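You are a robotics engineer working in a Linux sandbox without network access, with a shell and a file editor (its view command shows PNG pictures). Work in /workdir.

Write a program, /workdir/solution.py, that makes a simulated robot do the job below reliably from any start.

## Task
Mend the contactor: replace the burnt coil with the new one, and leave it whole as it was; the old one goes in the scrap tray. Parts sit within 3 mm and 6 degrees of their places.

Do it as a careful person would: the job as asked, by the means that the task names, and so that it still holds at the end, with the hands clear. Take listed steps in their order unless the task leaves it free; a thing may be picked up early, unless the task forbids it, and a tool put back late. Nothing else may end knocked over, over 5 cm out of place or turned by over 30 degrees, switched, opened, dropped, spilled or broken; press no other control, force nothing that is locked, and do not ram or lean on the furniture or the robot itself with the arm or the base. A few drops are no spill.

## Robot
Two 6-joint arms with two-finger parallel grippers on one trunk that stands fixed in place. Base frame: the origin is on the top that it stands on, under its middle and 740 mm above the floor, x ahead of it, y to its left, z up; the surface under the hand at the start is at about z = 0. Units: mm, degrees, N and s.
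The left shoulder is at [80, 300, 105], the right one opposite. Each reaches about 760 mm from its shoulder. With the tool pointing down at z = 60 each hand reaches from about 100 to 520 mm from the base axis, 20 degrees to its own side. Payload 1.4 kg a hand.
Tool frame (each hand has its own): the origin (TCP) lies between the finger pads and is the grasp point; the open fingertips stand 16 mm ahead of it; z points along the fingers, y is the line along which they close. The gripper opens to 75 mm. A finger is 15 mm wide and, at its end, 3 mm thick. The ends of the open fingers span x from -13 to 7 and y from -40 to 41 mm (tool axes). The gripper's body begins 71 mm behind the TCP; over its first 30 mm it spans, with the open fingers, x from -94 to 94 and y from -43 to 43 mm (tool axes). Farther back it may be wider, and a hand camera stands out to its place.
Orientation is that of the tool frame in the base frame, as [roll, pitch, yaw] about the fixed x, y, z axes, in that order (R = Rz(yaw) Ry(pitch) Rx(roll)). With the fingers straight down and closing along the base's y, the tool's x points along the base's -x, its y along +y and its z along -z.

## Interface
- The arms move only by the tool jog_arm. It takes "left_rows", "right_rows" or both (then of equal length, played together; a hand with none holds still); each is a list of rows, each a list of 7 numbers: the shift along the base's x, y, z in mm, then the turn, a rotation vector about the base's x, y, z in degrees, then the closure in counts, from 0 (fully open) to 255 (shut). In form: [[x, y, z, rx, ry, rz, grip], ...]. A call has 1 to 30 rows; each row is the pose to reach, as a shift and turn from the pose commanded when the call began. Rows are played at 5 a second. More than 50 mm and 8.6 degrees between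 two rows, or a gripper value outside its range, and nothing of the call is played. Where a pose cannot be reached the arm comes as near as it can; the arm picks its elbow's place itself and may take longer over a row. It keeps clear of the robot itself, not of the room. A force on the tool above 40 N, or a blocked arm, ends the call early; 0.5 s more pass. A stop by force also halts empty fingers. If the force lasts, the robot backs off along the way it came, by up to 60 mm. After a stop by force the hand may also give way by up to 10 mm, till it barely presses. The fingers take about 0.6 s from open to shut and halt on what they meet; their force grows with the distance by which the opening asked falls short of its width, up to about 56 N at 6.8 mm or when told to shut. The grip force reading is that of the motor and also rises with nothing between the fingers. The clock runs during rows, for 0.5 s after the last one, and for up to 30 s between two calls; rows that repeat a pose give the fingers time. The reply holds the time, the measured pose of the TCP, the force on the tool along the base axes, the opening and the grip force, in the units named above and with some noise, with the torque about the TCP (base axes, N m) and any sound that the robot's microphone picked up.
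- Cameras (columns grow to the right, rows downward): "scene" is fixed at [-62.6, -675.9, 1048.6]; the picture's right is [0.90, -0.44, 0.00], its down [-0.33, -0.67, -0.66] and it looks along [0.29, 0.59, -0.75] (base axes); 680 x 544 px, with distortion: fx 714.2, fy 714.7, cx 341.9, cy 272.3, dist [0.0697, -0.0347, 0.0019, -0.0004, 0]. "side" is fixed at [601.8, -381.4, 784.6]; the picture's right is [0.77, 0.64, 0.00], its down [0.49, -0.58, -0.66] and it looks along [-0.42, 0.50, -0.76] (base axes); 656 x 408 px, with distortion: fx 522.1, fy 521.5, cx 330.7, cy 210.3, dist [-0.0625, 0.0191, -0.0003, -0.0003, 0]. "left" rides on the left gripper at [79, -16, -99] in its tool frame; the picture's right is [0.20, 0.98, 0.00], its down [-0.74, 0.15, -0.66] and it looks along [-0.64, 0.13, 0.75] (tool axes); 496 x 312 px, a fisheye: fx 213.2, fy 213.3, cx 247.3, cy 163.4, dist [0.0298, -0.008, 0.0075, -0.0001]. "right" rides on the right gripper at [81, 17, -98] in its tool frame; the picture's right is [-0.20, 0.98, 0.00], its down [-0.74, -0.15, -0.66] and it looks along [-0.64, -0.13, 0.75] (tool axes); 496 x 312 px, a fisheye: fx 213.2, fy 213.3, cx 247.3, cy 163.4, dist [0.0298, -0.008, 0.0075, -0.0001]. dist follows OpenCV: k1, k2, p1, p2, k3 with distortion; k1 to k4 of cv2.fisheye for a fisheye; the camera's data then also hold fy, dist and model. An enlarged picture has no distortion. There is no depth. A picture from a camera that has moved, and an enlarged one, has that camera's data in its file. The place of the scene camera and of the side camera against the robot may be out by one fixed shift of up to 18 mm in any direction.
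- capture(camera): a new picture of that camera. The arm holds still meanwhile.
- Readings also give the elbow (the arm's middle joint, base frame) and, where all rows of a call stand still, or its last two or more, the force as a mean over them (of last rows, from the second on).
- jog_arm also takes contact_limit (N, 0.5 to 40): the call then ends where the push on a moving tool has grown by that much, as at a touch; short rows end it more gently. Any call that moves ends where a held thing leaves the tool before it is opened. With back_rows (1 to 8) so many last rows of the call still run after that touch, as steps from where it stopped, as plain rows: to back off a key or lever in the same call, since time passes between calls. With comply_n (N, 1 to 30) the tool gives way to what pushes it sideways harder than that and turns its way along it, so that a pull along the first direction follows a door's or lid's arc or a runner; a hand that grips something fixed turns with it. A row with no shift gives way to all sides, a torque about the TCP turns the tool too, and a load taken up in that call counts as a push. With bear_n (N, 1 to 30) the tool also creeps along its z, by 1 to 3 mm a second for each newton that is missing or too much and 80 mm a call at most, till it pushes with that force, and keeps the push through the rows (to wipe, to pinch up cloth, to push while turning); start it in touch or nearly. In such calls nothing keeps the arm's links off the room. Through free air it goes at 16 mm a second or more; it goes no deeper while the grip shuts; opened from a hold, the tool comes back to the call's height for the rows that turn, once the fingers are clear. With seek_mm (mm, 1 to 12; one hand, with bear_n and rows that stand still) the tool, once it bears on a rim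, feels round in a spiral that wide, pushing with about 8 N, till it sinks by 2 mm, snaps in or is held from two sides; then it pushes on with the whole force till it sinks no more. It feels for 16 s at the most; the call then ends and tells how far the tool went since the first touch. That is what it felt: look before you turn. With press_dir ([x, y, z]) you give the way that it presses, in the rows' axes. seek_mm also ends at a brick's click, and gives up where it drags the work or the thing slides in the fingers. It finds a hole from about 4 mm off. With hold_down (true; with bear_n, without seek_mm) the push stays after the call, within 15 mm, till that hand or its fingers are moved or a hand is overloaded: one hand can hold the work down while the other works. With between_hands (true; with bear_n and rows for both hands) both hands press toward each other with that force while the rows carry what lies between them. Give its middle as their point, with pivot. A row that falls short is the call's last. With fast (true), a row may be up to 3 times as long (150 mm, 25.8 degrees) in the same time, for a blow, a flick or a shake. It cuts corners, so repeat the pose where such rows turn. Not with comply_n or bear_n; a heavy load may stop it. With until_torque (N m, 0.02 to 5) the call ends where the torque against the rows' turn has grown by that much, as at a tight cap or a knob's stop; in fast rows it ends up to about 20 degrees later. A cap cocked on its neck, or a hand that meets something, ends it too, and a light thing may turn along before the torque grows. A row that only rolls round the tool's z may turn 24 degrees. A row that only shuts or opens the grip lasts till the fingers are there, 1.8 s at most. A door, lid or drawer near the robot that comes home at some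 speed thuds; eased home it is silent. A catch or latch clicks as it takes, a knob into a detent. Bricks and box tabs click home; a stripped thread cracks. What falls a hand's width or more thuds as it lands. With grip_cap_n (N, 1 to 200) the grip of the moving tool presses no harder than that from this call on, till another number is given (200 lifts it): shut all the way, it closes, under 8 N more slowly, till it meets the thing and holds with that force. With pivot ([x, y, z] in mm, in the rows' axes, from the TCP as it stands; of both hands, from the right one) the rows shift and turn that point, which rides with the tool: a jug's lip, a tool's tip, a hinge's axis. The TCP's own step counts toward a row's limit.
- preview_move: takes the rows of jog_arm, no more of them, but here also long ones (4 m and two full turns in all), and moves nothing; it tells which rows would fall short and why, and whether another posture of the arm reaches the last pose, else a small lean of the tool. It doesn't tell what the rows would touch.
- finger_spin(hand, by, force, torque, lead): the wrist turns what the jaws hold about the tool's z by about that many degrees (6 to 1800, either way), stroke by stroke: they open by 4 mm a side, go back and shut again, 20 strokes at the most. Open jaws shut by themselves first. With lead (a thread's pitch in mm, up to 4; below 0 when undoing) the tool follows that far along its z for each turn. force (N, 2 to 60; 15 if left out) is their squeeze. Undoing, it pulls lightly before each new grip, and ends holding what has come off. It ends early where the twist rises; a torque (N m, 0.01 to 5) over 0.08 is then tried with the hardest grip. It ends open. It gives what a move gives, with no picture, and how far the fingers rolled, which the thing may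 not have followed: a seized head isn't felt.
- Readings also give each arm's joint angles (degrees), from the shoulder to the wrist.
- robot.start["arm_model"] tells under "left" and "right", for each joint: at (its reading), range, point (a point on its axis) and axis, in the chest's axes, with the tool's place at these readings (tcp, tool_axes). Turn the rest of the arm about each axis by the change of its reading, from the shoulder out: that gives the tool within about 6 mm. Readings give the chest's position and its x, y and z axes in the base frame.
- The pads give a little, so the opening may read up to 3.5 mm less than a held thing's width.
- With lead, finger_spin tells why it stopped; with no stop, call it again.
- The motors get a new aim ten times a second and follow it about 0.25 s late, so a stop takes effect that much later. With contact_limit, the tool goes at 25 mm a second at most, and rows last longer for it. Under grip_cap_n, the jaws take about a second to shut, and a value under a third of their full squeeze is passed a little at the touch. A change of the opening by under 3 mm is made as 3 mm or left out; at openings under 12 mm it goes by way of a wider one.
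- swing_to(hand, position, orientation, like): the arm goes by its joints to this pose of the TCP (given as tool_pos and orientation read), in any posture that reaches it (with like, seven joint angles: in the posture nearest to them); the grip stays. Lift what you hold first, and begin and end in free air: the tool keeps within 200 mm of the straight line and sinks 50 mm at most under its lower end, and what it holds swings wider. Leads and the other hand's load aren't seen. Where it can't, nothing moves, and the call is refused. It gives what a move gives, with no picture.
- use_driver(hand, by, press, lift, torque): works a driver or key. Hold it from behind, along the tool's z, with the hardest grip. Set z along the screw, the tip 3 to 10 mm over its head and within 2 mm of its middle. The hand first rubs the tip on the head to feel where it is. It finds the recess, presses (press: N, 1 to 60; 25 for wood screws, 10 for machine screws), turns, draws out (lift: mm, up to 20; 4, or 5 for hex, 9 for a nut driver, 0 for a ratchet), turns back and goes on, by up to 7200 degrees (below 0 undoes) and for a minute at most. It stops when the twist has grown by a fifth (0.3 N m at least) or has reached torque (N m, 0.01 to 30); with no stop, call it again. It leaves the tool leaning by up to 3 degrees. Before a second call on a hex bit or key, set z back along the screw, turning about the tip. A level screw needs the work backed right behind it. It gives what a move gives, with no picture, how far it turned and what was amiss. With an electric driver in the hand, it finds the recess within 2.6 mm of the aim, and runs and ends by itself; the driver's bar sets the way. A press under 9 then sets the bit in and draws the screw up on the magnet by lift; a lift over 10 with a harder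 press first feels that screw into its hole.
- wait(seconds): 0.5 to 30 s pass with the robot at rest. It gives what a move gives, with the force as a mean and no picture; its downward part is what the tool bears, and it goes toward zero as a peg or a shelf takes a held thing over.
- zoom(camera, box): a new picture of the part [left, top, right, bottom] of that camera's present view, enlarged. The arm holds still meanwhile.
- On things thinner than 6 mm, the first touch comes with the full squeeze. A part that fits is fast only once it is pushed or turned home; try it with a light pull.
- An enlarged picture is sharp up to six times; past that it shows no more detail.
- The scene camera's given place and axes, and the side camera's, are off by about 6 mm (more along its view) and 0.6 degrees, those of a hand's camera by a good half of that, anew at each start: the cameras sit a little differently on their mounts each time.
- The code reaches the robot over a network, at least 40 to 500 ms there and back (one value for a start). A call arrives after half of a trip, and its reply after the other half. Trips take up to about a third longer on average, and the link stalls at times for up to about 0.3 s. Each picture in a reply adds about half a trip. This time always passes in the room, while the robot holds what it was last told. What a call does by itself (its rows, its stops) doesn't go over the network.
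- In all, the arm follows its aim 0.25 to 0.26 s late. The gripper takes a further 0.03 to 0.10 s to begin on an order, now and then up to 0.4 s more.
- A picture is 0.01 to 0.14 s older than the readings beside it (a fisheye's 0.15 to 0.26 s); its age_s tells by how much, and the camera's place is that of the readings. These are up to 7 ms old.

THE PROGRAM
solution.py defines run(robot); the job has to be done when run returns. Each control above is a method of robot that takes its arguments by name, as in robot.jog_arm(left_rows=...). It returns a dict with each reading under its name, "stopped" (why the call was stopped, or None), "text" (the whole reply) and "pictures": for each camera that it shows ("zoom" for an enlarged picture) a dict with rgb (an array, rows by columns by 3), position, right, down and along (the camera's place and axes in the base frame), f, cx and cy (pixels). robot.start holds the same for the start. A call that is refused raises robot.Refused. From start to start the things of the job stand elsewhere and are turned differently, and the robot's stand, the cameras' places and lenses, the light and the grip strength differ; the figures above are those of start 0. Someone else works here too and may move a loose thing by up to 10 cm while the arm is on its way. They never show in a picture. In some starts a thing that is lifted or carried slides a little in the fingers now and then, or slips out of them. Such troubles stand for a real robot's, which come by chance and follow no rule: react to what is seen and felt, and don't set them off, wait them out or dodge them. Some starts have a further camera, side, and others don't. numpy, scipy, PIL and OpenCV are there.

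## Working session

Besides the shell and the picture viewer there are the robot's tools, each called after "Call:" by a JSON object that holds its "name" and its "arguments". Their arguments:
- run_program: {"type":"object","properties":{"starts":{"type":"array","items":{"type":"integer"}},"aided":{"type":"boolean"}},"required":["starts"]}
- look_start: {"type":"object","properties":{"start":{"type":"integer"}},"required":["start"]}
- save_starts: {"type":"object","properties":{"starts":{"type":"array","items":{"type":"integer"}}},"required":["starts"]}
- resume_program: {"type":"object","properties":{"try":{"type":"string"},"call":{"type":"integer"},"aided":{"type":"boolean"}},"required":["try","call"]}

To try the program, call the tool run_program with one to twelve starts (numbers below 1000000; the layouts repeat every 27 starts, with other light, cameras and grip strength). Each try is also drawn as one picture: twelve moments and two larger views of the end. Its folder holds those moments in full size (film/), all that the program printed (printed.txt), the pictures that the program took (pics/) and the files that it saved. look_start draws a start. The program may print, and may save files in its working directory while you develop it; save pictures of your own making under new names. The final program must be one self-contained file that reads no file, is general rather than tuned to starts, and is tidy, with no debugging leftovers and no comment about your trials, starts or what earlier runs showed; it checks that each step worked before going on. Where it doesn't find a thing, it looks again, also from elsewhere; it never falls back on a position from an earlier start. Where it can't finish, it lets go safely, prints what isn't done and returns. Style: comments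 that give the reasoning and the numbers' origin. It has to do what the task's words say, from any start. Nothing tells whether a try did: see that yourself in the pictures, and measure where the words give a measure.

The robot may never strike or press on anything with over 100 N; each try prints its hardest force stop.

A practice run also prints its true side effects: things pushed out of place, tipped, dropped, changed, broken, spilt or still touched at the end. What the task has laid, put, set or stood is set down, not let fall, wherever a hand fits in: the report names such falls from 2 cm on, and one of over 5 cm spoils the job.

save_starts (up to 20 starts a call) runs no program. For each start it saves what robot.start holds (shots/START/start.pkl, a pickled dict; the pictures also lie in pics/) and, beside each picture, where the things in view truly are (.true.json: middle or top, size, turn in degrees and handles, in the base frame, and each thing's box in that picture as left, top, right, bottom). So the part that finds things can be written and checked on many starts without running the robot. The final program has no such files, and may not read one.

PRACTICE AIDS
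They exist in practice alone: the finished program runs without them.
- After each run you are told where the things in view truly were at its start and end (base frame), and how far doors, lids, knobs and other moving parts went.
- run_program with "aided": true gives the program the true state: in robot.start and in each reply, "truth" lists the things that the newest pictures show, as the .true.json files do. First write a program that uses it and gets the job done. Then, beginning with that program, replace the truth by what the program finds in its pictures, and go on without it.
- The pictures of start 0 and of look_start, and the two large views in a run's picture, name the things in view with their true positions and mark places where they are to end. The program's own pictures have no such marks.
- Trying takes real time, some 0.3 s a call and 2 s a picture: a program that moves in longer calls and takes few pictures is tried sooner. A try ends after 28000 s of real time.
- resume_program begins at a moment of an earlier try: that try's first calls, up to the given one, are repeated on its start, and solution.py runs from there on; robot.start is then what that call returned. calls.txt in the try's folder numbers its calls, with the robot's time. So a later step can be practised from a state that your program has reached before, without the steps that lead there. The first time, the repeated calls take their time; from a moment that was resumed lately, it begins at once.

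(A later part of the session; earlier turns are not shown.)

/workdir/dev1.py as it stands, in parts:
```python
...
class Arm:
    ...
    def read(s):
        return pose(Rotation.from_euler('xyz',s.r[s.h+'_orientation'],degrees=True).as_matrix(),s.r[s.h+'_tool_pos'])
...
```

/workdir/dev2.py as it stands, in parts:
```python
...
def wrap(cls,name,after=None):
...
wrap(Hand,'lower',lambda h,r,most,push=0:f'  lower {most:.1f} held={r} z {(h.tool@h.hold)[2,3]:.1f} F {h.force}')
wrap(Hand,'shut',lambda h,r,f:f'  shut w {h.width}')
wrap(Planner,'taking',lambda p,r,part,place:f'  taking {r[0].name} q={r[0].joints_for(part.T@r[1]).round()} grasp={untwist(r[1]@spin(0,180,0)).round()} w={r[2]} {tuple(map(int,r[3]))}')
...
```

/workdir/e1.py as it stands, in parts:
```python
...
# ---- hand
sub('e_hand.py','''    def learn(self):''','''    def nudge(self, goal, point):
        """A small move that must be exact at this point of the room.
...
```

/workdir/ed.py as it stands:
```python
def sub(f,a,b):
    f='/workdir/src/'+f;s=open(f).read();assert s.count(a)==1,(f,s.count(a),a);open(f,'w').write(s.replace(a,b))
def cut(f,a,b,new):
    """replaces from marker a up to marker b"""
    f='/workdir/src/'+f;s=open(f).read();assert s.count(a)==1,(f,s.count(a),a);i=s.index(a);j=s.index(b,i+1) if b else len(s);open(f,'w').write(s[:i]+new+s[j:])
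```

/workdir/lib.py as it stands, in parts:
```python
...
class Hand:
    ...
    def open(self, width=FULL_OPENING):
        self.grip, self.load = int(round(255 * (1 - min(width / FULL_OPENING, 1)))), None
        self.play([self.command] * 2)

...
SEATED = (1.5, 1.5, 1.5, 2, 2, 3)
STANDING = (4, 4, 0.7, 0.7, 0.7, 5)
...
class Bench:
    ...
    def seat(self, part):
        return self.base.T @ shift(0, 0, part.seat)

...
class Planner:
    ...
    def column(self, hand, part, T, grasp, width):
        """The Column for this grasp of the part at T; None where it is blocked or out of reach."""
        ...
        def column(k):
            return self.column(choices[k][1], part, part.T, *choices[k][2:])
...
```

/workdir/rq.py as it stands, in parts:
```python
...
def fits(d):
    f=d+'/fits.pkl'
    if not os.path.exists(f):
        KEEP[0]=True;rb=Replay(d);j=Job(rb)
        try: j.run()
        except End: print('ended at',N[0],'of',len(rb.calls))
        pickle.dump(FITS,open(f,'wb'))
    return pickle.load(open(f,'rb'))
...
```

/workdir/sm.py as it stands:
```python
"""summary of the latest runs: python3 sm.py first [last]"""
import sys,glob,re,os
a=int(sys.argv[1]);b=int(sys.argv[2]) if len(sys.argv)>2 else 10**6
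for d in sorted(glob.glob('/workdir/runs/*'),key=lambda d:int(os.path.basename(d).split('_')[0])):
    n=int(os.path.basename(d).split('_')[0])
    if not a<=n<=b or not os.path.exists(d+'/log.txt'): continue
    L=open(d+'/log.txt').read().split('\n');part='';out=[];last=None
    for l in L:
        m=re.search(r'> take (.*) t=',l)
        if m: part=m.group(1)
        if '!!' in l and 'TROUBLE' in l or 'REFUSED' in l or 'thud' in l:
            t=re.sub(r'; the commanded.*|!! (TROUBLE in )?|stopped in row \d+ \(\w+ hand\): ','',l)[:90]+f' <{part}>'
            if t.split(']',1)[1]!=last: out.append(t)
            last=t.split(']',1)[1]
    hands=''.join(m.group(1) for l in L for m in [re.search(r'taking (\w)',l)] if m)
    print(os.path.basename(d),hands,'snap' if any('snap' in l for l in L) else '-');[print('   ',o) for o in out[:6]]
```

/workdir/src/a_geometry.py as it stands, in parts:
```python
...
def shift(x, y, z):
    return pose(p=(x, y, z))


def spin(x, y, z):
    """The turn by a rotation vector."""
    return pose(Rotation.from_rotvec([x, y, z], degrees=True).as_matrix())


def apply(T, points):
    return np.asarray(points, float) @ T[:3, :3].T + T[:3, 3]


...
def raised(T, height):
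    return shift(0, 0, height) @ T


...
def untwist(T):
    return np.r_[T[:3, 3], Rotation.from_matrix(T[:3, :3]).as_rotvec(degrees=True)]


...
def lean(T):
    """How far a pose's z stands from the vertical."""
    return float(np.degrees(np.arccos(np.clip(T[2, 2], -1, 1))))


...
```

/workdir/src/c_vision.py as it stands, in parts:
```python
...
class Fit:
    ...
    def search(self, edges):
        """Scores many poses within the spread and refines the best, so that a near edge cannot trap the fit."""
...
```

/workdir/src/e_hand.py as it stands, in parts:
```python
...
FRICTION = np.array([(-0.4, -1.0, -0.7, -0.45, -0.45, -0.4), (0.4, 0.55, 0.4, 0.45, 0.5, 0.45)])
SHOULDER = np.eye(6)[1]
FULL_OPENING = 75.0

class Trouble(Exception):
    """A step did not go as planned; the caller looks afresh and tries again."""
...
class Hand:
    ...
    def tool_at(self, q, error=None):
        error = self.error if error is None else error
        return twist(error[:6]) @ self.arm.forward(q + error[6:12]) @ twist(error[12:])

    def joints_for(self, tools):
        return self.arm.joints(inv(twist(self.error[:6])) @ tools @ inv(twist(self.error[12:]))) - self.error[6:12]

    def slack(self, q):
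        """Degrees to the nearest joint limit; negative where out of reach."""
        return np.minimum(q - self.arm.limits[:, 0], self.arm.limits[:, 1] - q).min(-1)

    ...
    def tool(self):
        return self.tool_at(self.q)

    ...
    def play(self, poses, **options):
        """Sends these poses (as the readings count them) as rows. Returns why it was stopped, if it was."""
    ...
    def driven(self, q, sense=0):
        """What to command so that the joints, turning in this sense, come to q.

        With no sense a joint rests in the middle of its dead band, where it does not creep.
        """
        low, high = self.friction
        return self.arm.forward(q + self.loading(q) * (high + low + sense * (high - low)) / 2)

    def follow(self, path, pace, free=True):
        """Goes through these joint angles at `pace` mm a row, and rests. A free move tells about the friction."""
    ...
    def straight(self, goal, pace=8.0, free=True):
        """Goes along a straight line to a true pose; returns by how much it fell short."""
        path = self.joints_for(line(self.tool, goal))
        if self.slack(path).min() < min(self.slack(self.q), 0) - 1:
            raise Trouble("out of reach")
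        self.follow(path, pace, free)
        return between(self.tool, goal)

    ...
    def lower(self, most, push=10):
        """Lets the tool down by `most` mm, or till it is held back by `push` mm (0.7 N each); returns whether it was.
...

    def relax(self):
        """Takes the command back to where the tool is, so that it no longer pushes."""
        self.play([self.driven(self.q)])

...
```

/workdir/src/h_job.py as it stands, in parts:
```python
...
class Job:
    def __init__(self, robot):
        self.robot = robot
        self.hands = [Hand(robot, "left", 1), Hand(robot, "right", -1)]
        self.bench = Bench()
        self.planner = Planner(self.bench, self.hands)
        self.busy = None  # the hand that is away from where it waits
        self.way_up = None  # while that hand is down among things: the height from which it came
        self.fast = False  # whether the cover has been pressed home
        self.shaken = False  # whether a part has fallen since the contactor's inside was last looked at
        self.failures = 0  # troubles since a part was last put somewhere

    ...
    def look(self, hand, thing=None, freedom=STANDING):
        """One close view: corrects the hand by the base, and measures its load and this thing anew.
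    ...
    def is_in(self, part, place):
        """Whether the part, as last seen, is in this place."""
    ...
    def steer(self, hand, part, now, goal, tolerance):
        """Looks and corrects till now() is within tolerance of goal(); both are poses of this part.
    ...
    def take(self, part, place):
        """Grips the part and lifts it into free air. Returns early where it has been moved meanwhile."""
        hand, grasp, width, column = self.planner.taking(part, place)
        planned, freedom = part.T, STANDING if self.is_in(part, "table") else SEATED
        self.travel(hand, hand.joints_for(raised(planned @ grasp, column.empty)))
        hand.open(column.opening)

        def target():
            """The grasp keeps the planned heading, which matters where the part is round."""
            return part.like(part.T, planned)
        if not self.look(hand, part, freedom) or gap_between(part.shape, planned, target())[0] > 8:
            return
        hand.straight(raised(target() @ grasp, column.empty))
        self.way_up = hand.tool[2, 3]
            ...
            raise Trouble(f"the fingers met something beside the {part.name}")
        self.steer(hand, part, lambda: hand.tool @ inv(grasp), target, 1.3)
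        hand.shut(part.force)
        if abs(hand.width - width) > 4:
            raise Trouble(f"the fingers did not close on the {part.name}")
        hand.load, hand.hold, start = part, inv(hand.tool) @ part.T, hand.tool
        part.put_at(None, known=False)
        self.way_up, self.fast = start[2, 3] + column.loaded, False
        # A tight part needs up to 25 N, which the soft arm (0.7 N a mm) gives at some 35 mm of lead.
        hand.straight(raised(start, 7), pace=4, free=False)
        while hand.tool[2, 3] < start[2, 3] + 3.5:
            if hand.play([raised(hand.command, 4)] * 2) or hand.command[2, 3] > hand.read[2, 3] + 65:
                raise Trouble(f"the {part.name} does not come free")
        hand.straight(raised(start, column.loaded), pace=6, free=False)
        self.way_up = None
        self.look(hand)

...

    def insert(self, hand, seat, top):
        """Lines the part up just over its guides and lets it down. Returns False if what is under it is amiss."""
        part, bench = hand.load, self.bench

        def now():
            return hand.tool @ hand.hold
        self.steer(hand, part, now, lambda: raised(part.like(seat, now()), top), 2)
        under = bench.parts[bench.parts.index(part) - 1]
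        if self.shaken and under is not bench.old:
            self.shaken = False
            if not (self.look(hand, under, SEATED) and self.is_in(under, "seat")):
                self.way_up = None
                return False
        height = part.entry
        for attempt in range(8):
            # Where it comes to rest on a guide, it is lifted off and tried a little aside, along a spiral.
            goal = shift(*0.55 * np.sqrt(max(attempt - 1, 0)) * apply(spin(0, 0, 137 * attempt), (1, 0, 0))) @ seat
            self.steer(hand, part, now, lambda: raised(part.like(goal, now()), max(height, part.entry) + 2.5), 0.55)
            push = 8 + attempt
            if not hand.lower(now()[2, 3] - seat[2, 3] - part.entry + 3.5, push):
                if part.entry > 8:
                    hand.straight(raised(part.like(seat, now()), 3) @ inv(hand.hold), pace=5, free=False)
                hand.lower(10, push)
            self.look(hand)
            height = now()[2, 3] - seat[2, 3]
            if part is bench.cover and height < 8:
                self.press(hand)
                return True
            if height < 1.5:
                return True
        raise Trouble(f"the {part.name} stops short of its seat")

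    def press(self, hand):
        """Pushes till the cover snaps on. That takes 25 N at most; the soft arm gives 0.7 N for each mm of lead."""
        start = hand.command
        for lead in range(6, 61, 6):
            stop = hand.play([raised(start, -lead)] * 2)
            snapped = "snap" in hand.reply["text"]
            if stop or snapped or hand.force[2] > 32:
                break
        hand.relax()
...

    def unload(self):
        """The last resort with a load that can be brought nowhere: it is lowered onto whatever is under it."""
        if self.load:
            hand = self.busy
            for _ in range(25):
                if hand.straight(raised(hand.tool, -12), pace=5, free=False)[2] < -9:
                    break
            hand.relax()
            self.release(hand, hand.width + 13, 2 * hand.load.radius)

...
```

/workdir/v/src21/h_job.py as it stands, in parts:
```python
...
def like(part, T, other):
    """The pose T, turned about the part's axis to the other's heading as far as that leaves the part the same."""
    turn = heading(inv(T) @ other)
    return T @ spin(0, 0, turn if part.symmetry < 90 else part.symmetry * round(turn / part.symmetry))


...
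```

View /workdir/v/a.png

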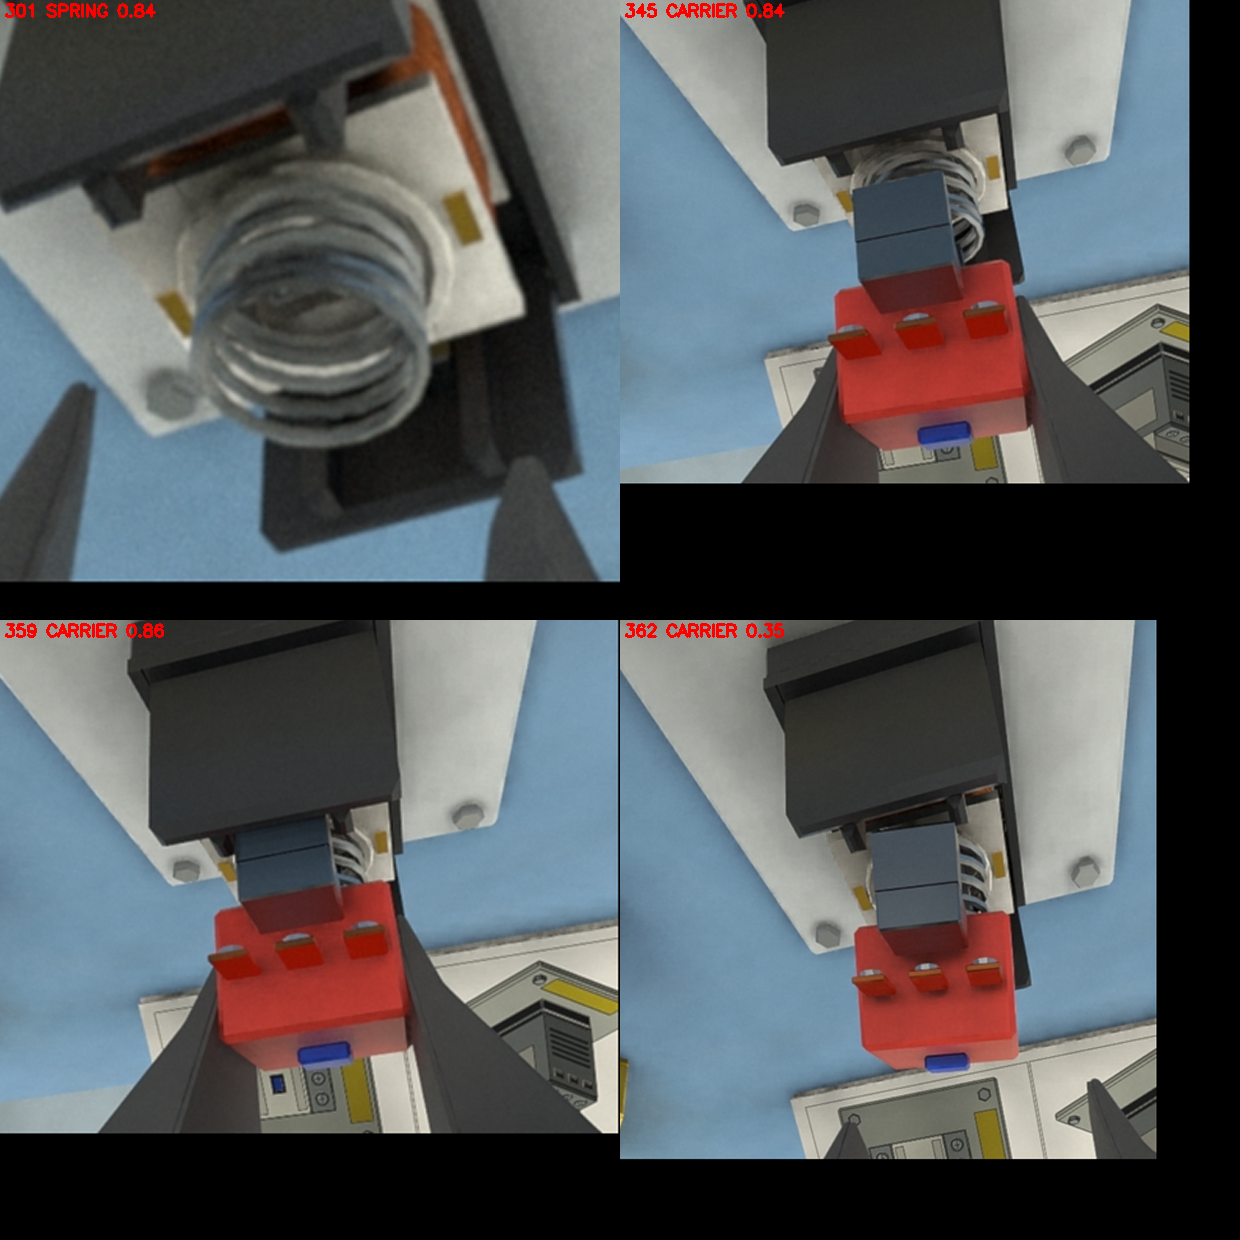

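```bash
cd /workdir && (python3 -c "
from rq import *
fits('runs/024_start3')" & python3 -c "
from rq import *
fits('runs/024_start5')"; wait) >/dev/null; cat > t31.py <<'E'
from rq import *
import re
def initial(d,name,stop):
    F=fits(d);L=open(d+'/log.txt').read()
    a=int(re.search(r'\[(\d+)\] > take '+stop,L).group(1));b=min(int(m) for m in re.findall(r'\[(\d+)\]   shut',L) if int(m)>a)
    for f in F:
        if f['name']==name and a<f['call']<b and f['count' if 0 else 'q']>0.5:
            B=[g for g in F if g['name']=='BASE' and g['call']==f['call']]
            if B: yield f,B[0]
if __name__=='__main__':
  for s in (1,3,5,6):
    for name,stop,z in (('SPRING','spring',48),('CARRIER','carrier',54),('OLD_COIL','burnt',20),('COVER','cover',24)):
        o=''
        for f,B in list(initial(f'runs/024_start{s}',name,stop))[:3]:
            sh=getattr(lib,name);g=Fit(f['view'],sh,f['T'],[3,3,3,2,2,8],f['others'],wide=0)
            d=untwist(inv(B['T']@shift(0,0,z))@g.T);o+=f' | {d.round(1)} q{g.quality:.2f}'
        print(s,name[:3],o)
E
python3 t31.py
```

```text
1 SPR  | [-0.5 -0.1  0.7  0.4  0.2 -4.8] q0.68 | [ 0.1  0.   0.3  0.7 -0.5 -4. ] q0.71 | [ 0.2 -0.   0.3 -0.  -0.9 -3.2] q0.71
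1 CAR  | [ 0.1 -0.2 -0.5 -0.3  0.4 -0.2] q0.84 | [ 0.1 -0.2 -0.2 -0.3  0.5 -0.2] q0.91 | [ 0.2 -0.3 -0.2 -0.5  0.4 -0.3] q0.90
1 OLD  | [-0.2 -0.5 -0.1  0.1  0.2 -0.1] q0.74 | [-0.6 -0.4  0.3  0.2  0.4  0.1] q0.62 | [-1.  -0.2  0.6  0.4  0.7  0.1] q0.63
1 COV  | [-0.4 -0.   0.5  0.1  0.3  0.1] q0.96 | [-0.7 -0.   0.5  0.   0.4 -0.1] q0.86
3 SPR  | [-0.8 -0.5  0.8  0.2  0.  -3.3] q0.62 | [-0.8 -0.6  0.9  0.2 -0.6 -1.8] q0.59 | [-0.8 -0.5  0.8  0.3 -0.7 -2.8] q0.61
3 CAR  | [-0.4 -0.2 -0.  -0.2  0.7 -0.2] q0.81 | [-0.  -0.5 -0.4 -0.6  0.7 -0.3] q0.85
3 OLD  | [ 0.1 -0.3 -0.2 -0.4  0.1 -0.2] q0.81 | [-0.8  0.2  0.4  0.6 -0.   0.5] q0.72 | [-0.9  0.2  0.4  0.3  0.9  0.5] q0.72
3 COV  | [-0.3  0.1  0.4 -0.1  0.4  0.1] q0.97 | [-0.5  0.2  0.4 -0.1  0.6  0.2] q0.97
5 SPR  | [-0.6  0.8  0.3 -0.3 -0.2 -6.1] q0.79 | [-0.5  0.6  0.2 -0.2 -0.6 -0. ] q0.78 | [-0.3  0.5  0.1 -0.3 -0.7 -2.2] q0.76
5 CAR  | [ 0.5  0.2 -0.6  0.2  0.3  0.1] q0.85 | [-0.1  0.1 -0.1  0.1  0.8  0.2] q0.89 | [-0.   0.2 -0.2  0.2  0.8  0.2] q0.89
5 OLD  | [-0.6 -0.1  0.1 -0.5 -0.6 -1.2] q0.83
5 COV  | [-0.3  0.   0.4  0.1  0.2  0.1] q0.96 | [-0.5  0.2  0.5 -0.1  0.5  0.3] q0.96 | [-0.6  0.1  0.6 -0.1  0.5  0.2] q0.95
6 SPR  | [-0.6 -0.6  0.5 -0.3 -0.3 -5.4] q0.68 | [ 0.4 -1.1 -0.2 -0.2 -1.3  2.5] q0.75 | [ 0.5 -1.1 -0.2 -0.1 -1.4  5.3] q0.73
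6 CAR  | [ 0.2  0.2 -0.2  0.2  0.4  0.3] q0.88 | [ 0.5  0.   0.1 -0.1 -0.2  0.1] q0.88 | [ 0.5 -0.1  0.  -0.3 -0.2 -0.1] q0.87
6 OLD  | [-0.9  0.4  0.2  0.1  0.4  0.1] q0.82 | [-1.5  0.6  0.4  0.6  0.3  1.1] q0.71 | [-1.   0.5  0.2 -0.1  1.  -1. ] q0.70
6 COV  | [-0.2  0.   0.4 -0.   0.3 -0. ] q0.98 | [-0.5 -0.1  0.6  0.1  0.5 -0.2] q0.96 | [-0.4 -0.1  0.6  0.1  0.5 -0.2] q0.96
```

```bash
cd /workdir && python3 - <<'E'
from ed import *
sub('e_hand.py','SHOULDER = np.eye(6)[1]\n','STIFFNESS = np.array([70, 65, 70, 15, 15, 15])  # N m a radian: the force readings against the joints\' lag\nSHOULDER = np.eye(6)[1]\n')
sub('e_hand.py','''        if self.slack(path).min() < min(self.slack(self.q), 0) - 1:
            raise Trouble("out of reach")
        self.follow(path, pace, free)
''','''        if self.slack(path).min() < min(self.slack(self.q), 0) - 4:
            raise Trouble("out of reach")
        self.follow(np.clip(path, *self.arm.limits.T + [[-1], [1]]), pace, free)
''')
sub('e_hand.py','''    def relax(self):''','''    def leads(self, force):
        """By how much the joints' commands must run ahead for this upward force and nothing else.

        A command that merely lies above or below the tool also twists it, which jams a part in its guides.
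        """
        lever = np.degrees(self.tool_at(self.q + 0.01 * np.eye(6))[:, 2, 3] - self.tool[2, 3]) / 0.01 / 1000
        return np.degrees(force * lever / STIFFNESS)

    def bear(self, force):
        """Pulls straight up with this force, or pushes down. Returns why it was stopped, if it was."""
        return self.play([self.driven(self.q + self.leads(force))] * 2)

    def feel_round(self):
        """Bears down with 4 N and goes round a spiral, out to 3 mm and back, so that a part on a rim drops in."""
        turn = np.linspace(0, 3.5, 50)
        radius = np.minimum(turn, 6 * (3.5 - turn))
        tools = [shift(r * np.cos(a), r * np.sin(a), 0) @ self.tool for r, a in zip(radius, 2 * np.pi * turn)]
        self.follow(self.joints_for(np.array(tools)) + self.leads(-4), pace=2, free=False)
        self.relax()

    def relax(self):''')
cut('h_job.py','        # A tight part needs up to 25 N','        hand.straight(raised(start, column.loaded)','''        hand.straight(raised(start, 7), pace=4, free=False)
        for force in range(6, 36, 3):  # a tight part needs up to 25 N; the arm stops itself at 40
            if hand.tool[2, 3] > start[2, 3] + 3.5:
                break
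            if hand.bear(force) or force == 33:
                raise Trouble(f"the {part.name} does not come free")
''')
sub('h_job.py','''        hand.straight(raised(start, column.loaded), pace=6, free=False)
''','''        hand.straight(raised(start, column.loaded), pace=6, free=False)
''')
sub('h_job.py','''        planned, freedom = part.T, STANDING if self.is_in(part, "table") else SEATED
''','''        planned, freedom = part.T, STANDING if self.is_in(part, "table") else SEATED
        self.shaken |= freedom is SEATED and not self.is_in(part, "seat")
''')
sub('h_job.py',"# whether a part has fallen since the contactor's inside was last looked at","# whether the parts in the contactor may have been knocked since they were last seen")
cut('h_job.py','    def insert(self','    def unload(','''    def insert(self, hand, seat, top):
        """Lines the part up just over its guides and lets it down. Returns False if what is under it is amiss."""
        part, bench = hand.load, self.bench

        def now():
            return hand.tool @ hand.hold

        def height():
            return now()[2, 3] - seat[2, 3]
        self.steer(hand, part, now, lambda: raised(part.like(seat, now()), min(height(), top)), 3)
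        under = bench.parts[bench.parts.index(part) - 1]
        if self.shaken and under is not bench.old:
            self.shaken = False
            if not (self.look(hand, under, SEATED) and self.is_in(under, "seat")):
                self.way_up = None
                return False
        for attempt in range(4):
            # Each new attempt aims 1 mm aside, in case the pictures mislead.
            goal = shift(*min(attempt, 1) * apply(spin(0, 0, 120 * attempt), (1, 0, 0))) @ seat
            self.steer(hand, part, now, lambda: raised(part.like(goal, now()), part.entry + 2.5), 0.7)
            # The spring's ring is so low that its rim cannot be told from its floor by touch.
            if hand.lower(height() - part.entry + 3.5) or part.round:
                hand.feel_round()
            if 8 < height() < part.entry - 1.5:
                hand.straight(raised(part.like(seat, now()), 3) @ inv(hand.hold), pace=5, free=False)
            hand.lower(height() + 3)
            self.look(hand)
            if part is bench.cover and height() < 8:
                self.press(hand)
                return True
            if height() < 1.5:
                return True
        self.shaken = True
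        raise Trouble(f"the {part.name} stops short of its seat")

    def press(self, hand):
        """Pushes till the cover snaps on, which takes 25 N at most."""
        for force in range(10, 35, 4):
            stop = hand.bear(-force)
            snapped = "snap" in hand.reply["text"]
            if stop or snapped:
                break
        hand.relax()
        if not snapped:
            # The microphone may have missed it. A pull of 4 N is too little to open it again.
            start = hand.tool[2, 3]
            hand.bear(4)
            hand.relax()
            if hand.tool[2, 3] > start + 2.5:
                raise Trouble("the cover has not snapped on")
        self.fast = True

''')
s=open('dev2.py').read()
s=s.replace("wrap(Hand,'shut'","wrap(Hand,'bear',lambda h,r,f:f'  bear {f} z {h.tool[2,3]:.1f} lean {lean(h.tool@h.hold):.1f} F {h.force} M {h.reply[h.name+\"_ft_torque\"]}')\nwrap(Hand,'feel_round',lambda h,r:f'  feel z {(h.tool@h.hold)[2,3]:.1f}')\nwrap(Hand,'shut'")
open('dev2.py','w').write(s)
E
python3 build.py; rm -rf runs/0[01]*/pics runs/02[0-3]*/pics/*zoom.json; df -h /workdir | tail -1
```

```text
/dev/vda        252G  4.3G   77G   6% /
```

Call:
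{"name": "run_program", "arguments": {"starts": [1,4,7,8,9,10]}}

```text
start 1: the program ran to its end; ended at 566 s after 340 calls; force stops 0; side effects: none; picture: runs/025_start1/film.png
truly, at the start (base frame, mm): new coil middle [133.0, -31.0, 16.0], turned 52.0 degrees; contactor cover middle [250.0, -20.0, 69.0], turned -90.0 degrees; scrap tray top [269.0, -176.0, 3.0], turned -88.0 degrees; scrap tray middle [269.0, -176.0, 18.0], turned -88.0 degrees; leaflet middle [485.0, -103.0, 133.0], turned -88.0 degrees; green coil middle [100.0, -480.0, 25.0], turned 9.0 degrees
truly, at the end (base frame, mm): new coil middle [250.0, -20.0, 36.0], turned -90.0 degrees; contactor cover middle [250.0, -20.0, 69.0], turned -90.0 degrees; burnt coil middle [267.0, -178.0, 20.0], turned -60.0 degrees; scrap tray top [269.0, -176.0, 3.0], turned -88.0 degrees; green coil middle [100.0, -480.0, 25.0], turned 9.0 degrees; scrap tray middle [269.0, -176.0, 18.0], turned -88.0 degrees
The contactor is mended, and the burnt coil is in the scrap tray.

start 4: the program ran to its end; ended at 1710 s after 862 calls; force stops 0; side effects: none; picture: runs/025_start4/film.png
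truly, at the start (base frame, mm): new coil middle [250.0, 79.0, 16.0], turned -160.0 degrees; contactor cover middle [300.0, -70.0, 69.0], turned -90.0 degrees; scrap tray top [468.0, -320.0, 3.0], turned -100.0 degrees; scrap tray middle [468.0, -320.0, 18.0], turned -100.0 degrees; leaflet middle [504.0, 12.0, 133.0], turned -99.0 degrees; green coil middle [150.0, -530.0, 25.0], turned 9.0 degrees
truly, at the end (base frame, mm): new coil middle [301.0, -70.0, 36.0], turned 90.0 degrees; return spring middle [181.0, 57.0, 10.0], turned -63.0 degrees; contact carrier middle [296.0, -291.0, 25.0], turned -93.0 degrees; contactor cover middle [336.0, -502.0, 45.0], turned -122.0 degrees; burnt coil middle [467.0, -320.0, 20.0], turned -92.0 degrees; scrap tray top [468.0, -320.0, 3.0], turned -100.0 degrees; green coil middle [150.0, -530.0, 25.0], turned 9.0 degrees; leaflet middle [504.0, 12.0, 133.0], turned -99.0 degrees; scrap tray middle [468.0, -320.0, 18.0], turned -100.0 degrees
CUT by the dev watchdog

start 7: the program ran to its end; ended at 1185 s after 587 calls; force stops 0; side effects: none; picture: runs/025_start7/film.png
truly, at the start (base frame, mm): new coil middle [330.0, 143.0, 16.0], turned -21.0 degrees; contactor cover middle [350.0, 30.0, 69.0], turned -90.0 degrees; scrap tray top [377.0, -206.0, 3.0], turned -105.0 degrees; scrap tray middle [377.0, -206.0, 18.0], turned -105.0 degrees; green coil middle [200.0, -430.0, 25.0], turned 9.0 degrees; leaflet middle [598.0, 86.0, 133.0], turned -94.0 degrees
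truly, at the end (base frame, mm): new coil middle [351.0, 31.0, 36.0], turned -90.0 degrees; return spring middle [351.0, 30.0, 58.0], turned -92.0 degrees; contactor cover middle [350.0, 30.0, 69.0], turned -90.0 degrees; burnt coil middle [375.0, -207.0, 20.0], turned -90.0 degrees; scrap tray top [377.0, -206.0, 3.0], turned -105.0 degrees; green coil middle [200.0, -430.0, 25.0], turned 9.0 degrees; scrap tray middle [377.0, -206.0, 18.0], turned -105.0 degrees
The contactor is mended, and the burnt coil is in the scrap tray.

start 8: the program ran to its end; ended at 915 s after 444 calls; force stops 0; side effects: none; picture: runs/025_start8/film.png
truly, at the start (base frame, mm): new coil middle [215.0, 145.0, 16.0], turned 87.0 degrees; contactor cover middle [250.0, 30.0, 69.0], turned -90.0 degrees; scrap tray top [346.0, -267.0, 3.0], turned -77.0 degrees; scrap tray middle [346.0, -267.0, 18.0], turned -77.0 degrees; leaflet middle [486.0, 91.0, 133.0], turned -86.0 degrees; green coil middle [100.0, -430.0, 25.0], turned 9.0 degrees
truly, at the end (base frame, mm): new coil middle [250.0, 30.0, 36.0], turned 90.0 degrees; return spring middle [251.0, 29.0, 58.0], turned -93.0 degrees; contact carrier middle [249.0, 30.0, 79.0], turned -89.0 degrees; contactor cover middle [250.0, 30.0, 69.0], turned -90.0 degrees; burnt coil middle [346.0, -267.0, 20.0], turned -92.0 degrees; scrap tray top [346.0, -267.0, 3.0], turned -77.0 degrees; green coil middle [100.0, -430.0, 25.0], turned 9.0 degrees; scrap tray middle [346.0, -267.0, 18.0], turned -77.0 degrees
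The contactor is mended, and the burnt coil is in the scrap tray.

start 9: the program ran to its end; ended at 1194 s after 756 calls; force stops 0; side effects: none; picture: runs/025_start9/film.png
truly, at the start (base frame, mm): new coil middle [206.0, 229.0, 16.0], turned 37.0 degrees; contactor cover middle [250.0, -20.0, 69.0], turned -90.0 degrees; scrap tray top [304.0, -253.0, 3.0], turned -83.0 degrees; scrap tray middle [304.0, -253.0, 18.0], turned -83.0 degrees; leaflet middle [516.0, 13.0, 133.0], turned -87.0 degrees; green coil middle [100.0, -480.0, 25.0], turned 9.0 degrees
truly, at the end (base frame, mm): new coil middle [206.0, 229.0, 16.0], turned 37.0 degrees; return spring middle [212.0, 100.0, 10.0], turned -62.0 degrees; contact carrier middle [285.0, -468.0, 25.0], turned -122.0 degrees; contactor cover middle [306.0, 149.0, 45.0], turned -122.0 degrees; burnt coil middle [303.0, -254.0, 20.0], turned -91.0 degrees; scrap tray top [304.0, -253.0, 3.0], turned -83.0 degrees; green coil middle [100.0, -480.0, 25.0], turned 9.0 degrees; scrap tray middle [304.0, -253.0, 18.0], turned -83.0 degrees
Giving up (the hand does not settle). Not done: new coil into its seat, spring into its seat, carrier into its seat, cover into its seat.

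start 10: the program ran to its end; ended at 839 s after 461 calls; force stops 0; side effects: none; picture: runs/025_start10/film.png
truly, at the start (base frame, mm): new coil middle [200.0, 164.0, 16.0], turned 39.0 degrees; contactor cover middle [350.0, 130.0, 69.0], turned -90.0 degrees; scrap tray top [312.0, -106.0, 3.0], turned -123.0 degrees; green coil middle [200.0, -330.0, 25.0], turned 9.0 degrees; scrap tray middle [312.0, -106.0, 18.0], turned -123.0 degrees; leaflet middle [598.0, 149.0, 133.0], turned -84.0 degrees
truly, at the end (base frame, mm): new coil middle [350.0, 131.0, 36.0], turned 90.0 degrees; return spring middle [350.0, 131.0, 58.0], turned -93.0 degrees; contact carrier middle [349.0, 130.0, 79.0], turned -90.0 degrees; contactor cover middle [350.0, 130.0, 69.0], turned -90.0 degrees; burnt coil middle [310.0, -105.0, 20.0], turned -150.0 degrees; scrap tray top [312.0, -106.0, 3.0], turned -123.0 degrees; green coil middle [200.0, -330.0, 25.0], turned 9.0 degrees; scrap tray middle [312.0, -106.0, 18.0], turned -123.0 degrees
The contactor is mended, and the burnt coil is in the scrap tray.
```

```bash
cd /workdir; cp lib.py v/lib25.py; python3 sm.py 25; tail -qn1 runs/025_*/log.txt | cut -c1-40 | tr '\n' ' '; echo; grep -hE '  bear|pop|snap' runs/025_start1/log.txt runs/025_start8/log.txt | cut -c1-110; for s in 1 7 8 10; do grep -E '> insert|feel|> press' runs/025_start$s/log.txt | sed 's/\[[0-9]*\] *//;s/> insert.*/|/;s/> press.*/P/' | tr '\n' ' '; echo; done
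```

```text
025_start8 lllrlllll snap
    [249] insert: the new coil stops short of its seat <new coil seat>
025_start1 rrrrrrrr snap
025_start9 lrrrlllllllll -
    [218] steer: the hand does not settle <new coil seat>
025_start10 llllrrlllll snap
    [221] insert: the new coil is not seen in the fingers <new coil seat>
025_start7 lllrrrrllll snap
    [207] insert: the new coil is not seen in the fingers <new coil seat>
025_start4 rrrrrr -
    [319] find: the spring was not found <spring seat>
[340] real 486.14338302612305 cpu 75.692 [461] real 687.1936478614807 cpu 108.754 [862] real 1200.9035286903381 cpu 239.04 [587] real 921.0097811222076 cpu 104.667 [444] real 729.2116374969482 cpu 91.8094 [756] real 799.2518634796143 cpu 102.162 
[67]   bear 6 z 82.9 lean 0.7 F [ 0.9  3.1 -7.9] M [-0.22, -0.19, -0.04]
[68]   bear 9 z 83.1 lean 0.7 F [  0.3   1.9 -13.2] M [-0.35, -0.2, -0.04]
[69] !! jog_arm None ['heard: pop']
[69]   bear 12 z 110.2 lean 3.7 F [-1.2 -0.6  0.2] M [-0.09, 0.07, 0.0]
[303]   bear 6 z 80.5 lean 1.3 F [ 0.9  0.1 -4.2] M [-0.01, -0.01, -0.01]
[334]   bear -10 z 84.9 lean 1.4 F [-1.8 -0.1  9.4] M [0.07, -0.02, -0.02]
[335] !! jog_arm None ['heard: snap']
[335]   bear -14 z 83.4 lean 1.6 F [-0.5 -4.2 14.6] M [1.39, -0.12, 0.34]
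[57]   bear 6 z 86.4 lean 0.6 F [ 0.3  1.1 -6.6] M [-0.08, 0.07, -0.1]
[58]   bear 9 z 86.7 lean 0.6 F [ 1.  -1.  -9.4] M [0.09, 0.16, -0.01]
[59] !! jog_arm None ['heard: pop']
[59]   bear 12 z 102.8 lean 1.7 F [-1.1  1.7 -4.7] M [0.01, 0.09, 0.04]
[150]   bear 6 z 51.6 lean 0.5 F [ 0.7 -0.1 -2.9] M [0.05, -0.04, 0.01]
[438]   bear -10 z 83.6 lean 1.3 F [-1.   1.4  8.8] M [-0.05, 0.0, -0.03]
[439] !! jog_arm None ['heard: snap']
[439]   bear -14 z 82.0 lean 1.5 F [ 2.6  2.9 13.6] M [-1.16, -0.16, -0.08]
| | feel z 47.2 | | P 
| | | | | | feel z 50.5 feel z 50.2 feel z 49.5 feel z 48.5 | | P 
| | | feel z 47.7 | | P 
| feel z 27.7 | | | feel z 47.6 | | P 
```

```bash
cd /workdir && ls && wc -l src/*.py && ls runs | tail -12
```

```text
__pycache__
ba.py
build.py
dev0.py
dev1.py
dev2.py
dims.json
dv.py
e1.py
ed.py
ja.py
kin.py
lib.py
meas.py
models.py
mont.py
mount.pkl
pics
rp.py
rq.py
runs
shots
sm.py
solution.py
src
start0
t1.py
t10.py
t11.py
t12.py
t13.py
t14.py
t15.py
t16.py
t17.py
t18.py
t19.py
t2.py
t20.py
t21.py
t22.py
t23.py
t24.py
t25.py
t26.py
t27.py
t28.py
t29.py
t3.py
t30.py
t31.py
t4.py
t5.py
t6.py
t7.py
t8.py
t9.py
v
vis.py
  199 src/a_geometry.py
  105 src/b_models.py
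  215 src/c_vision.py
   76 src/d_kinematics.py
  270 src/e_hand.py
  279 src/f_bench.py
  259 src/g_planner.py
  466 src/h_job.py
 1869 total
023_start5
023_start6
024_start1
024_start3
024_start5
024_start6
025_start1
025_start10
025_start4
025_start7
025_start8
025_start9
```

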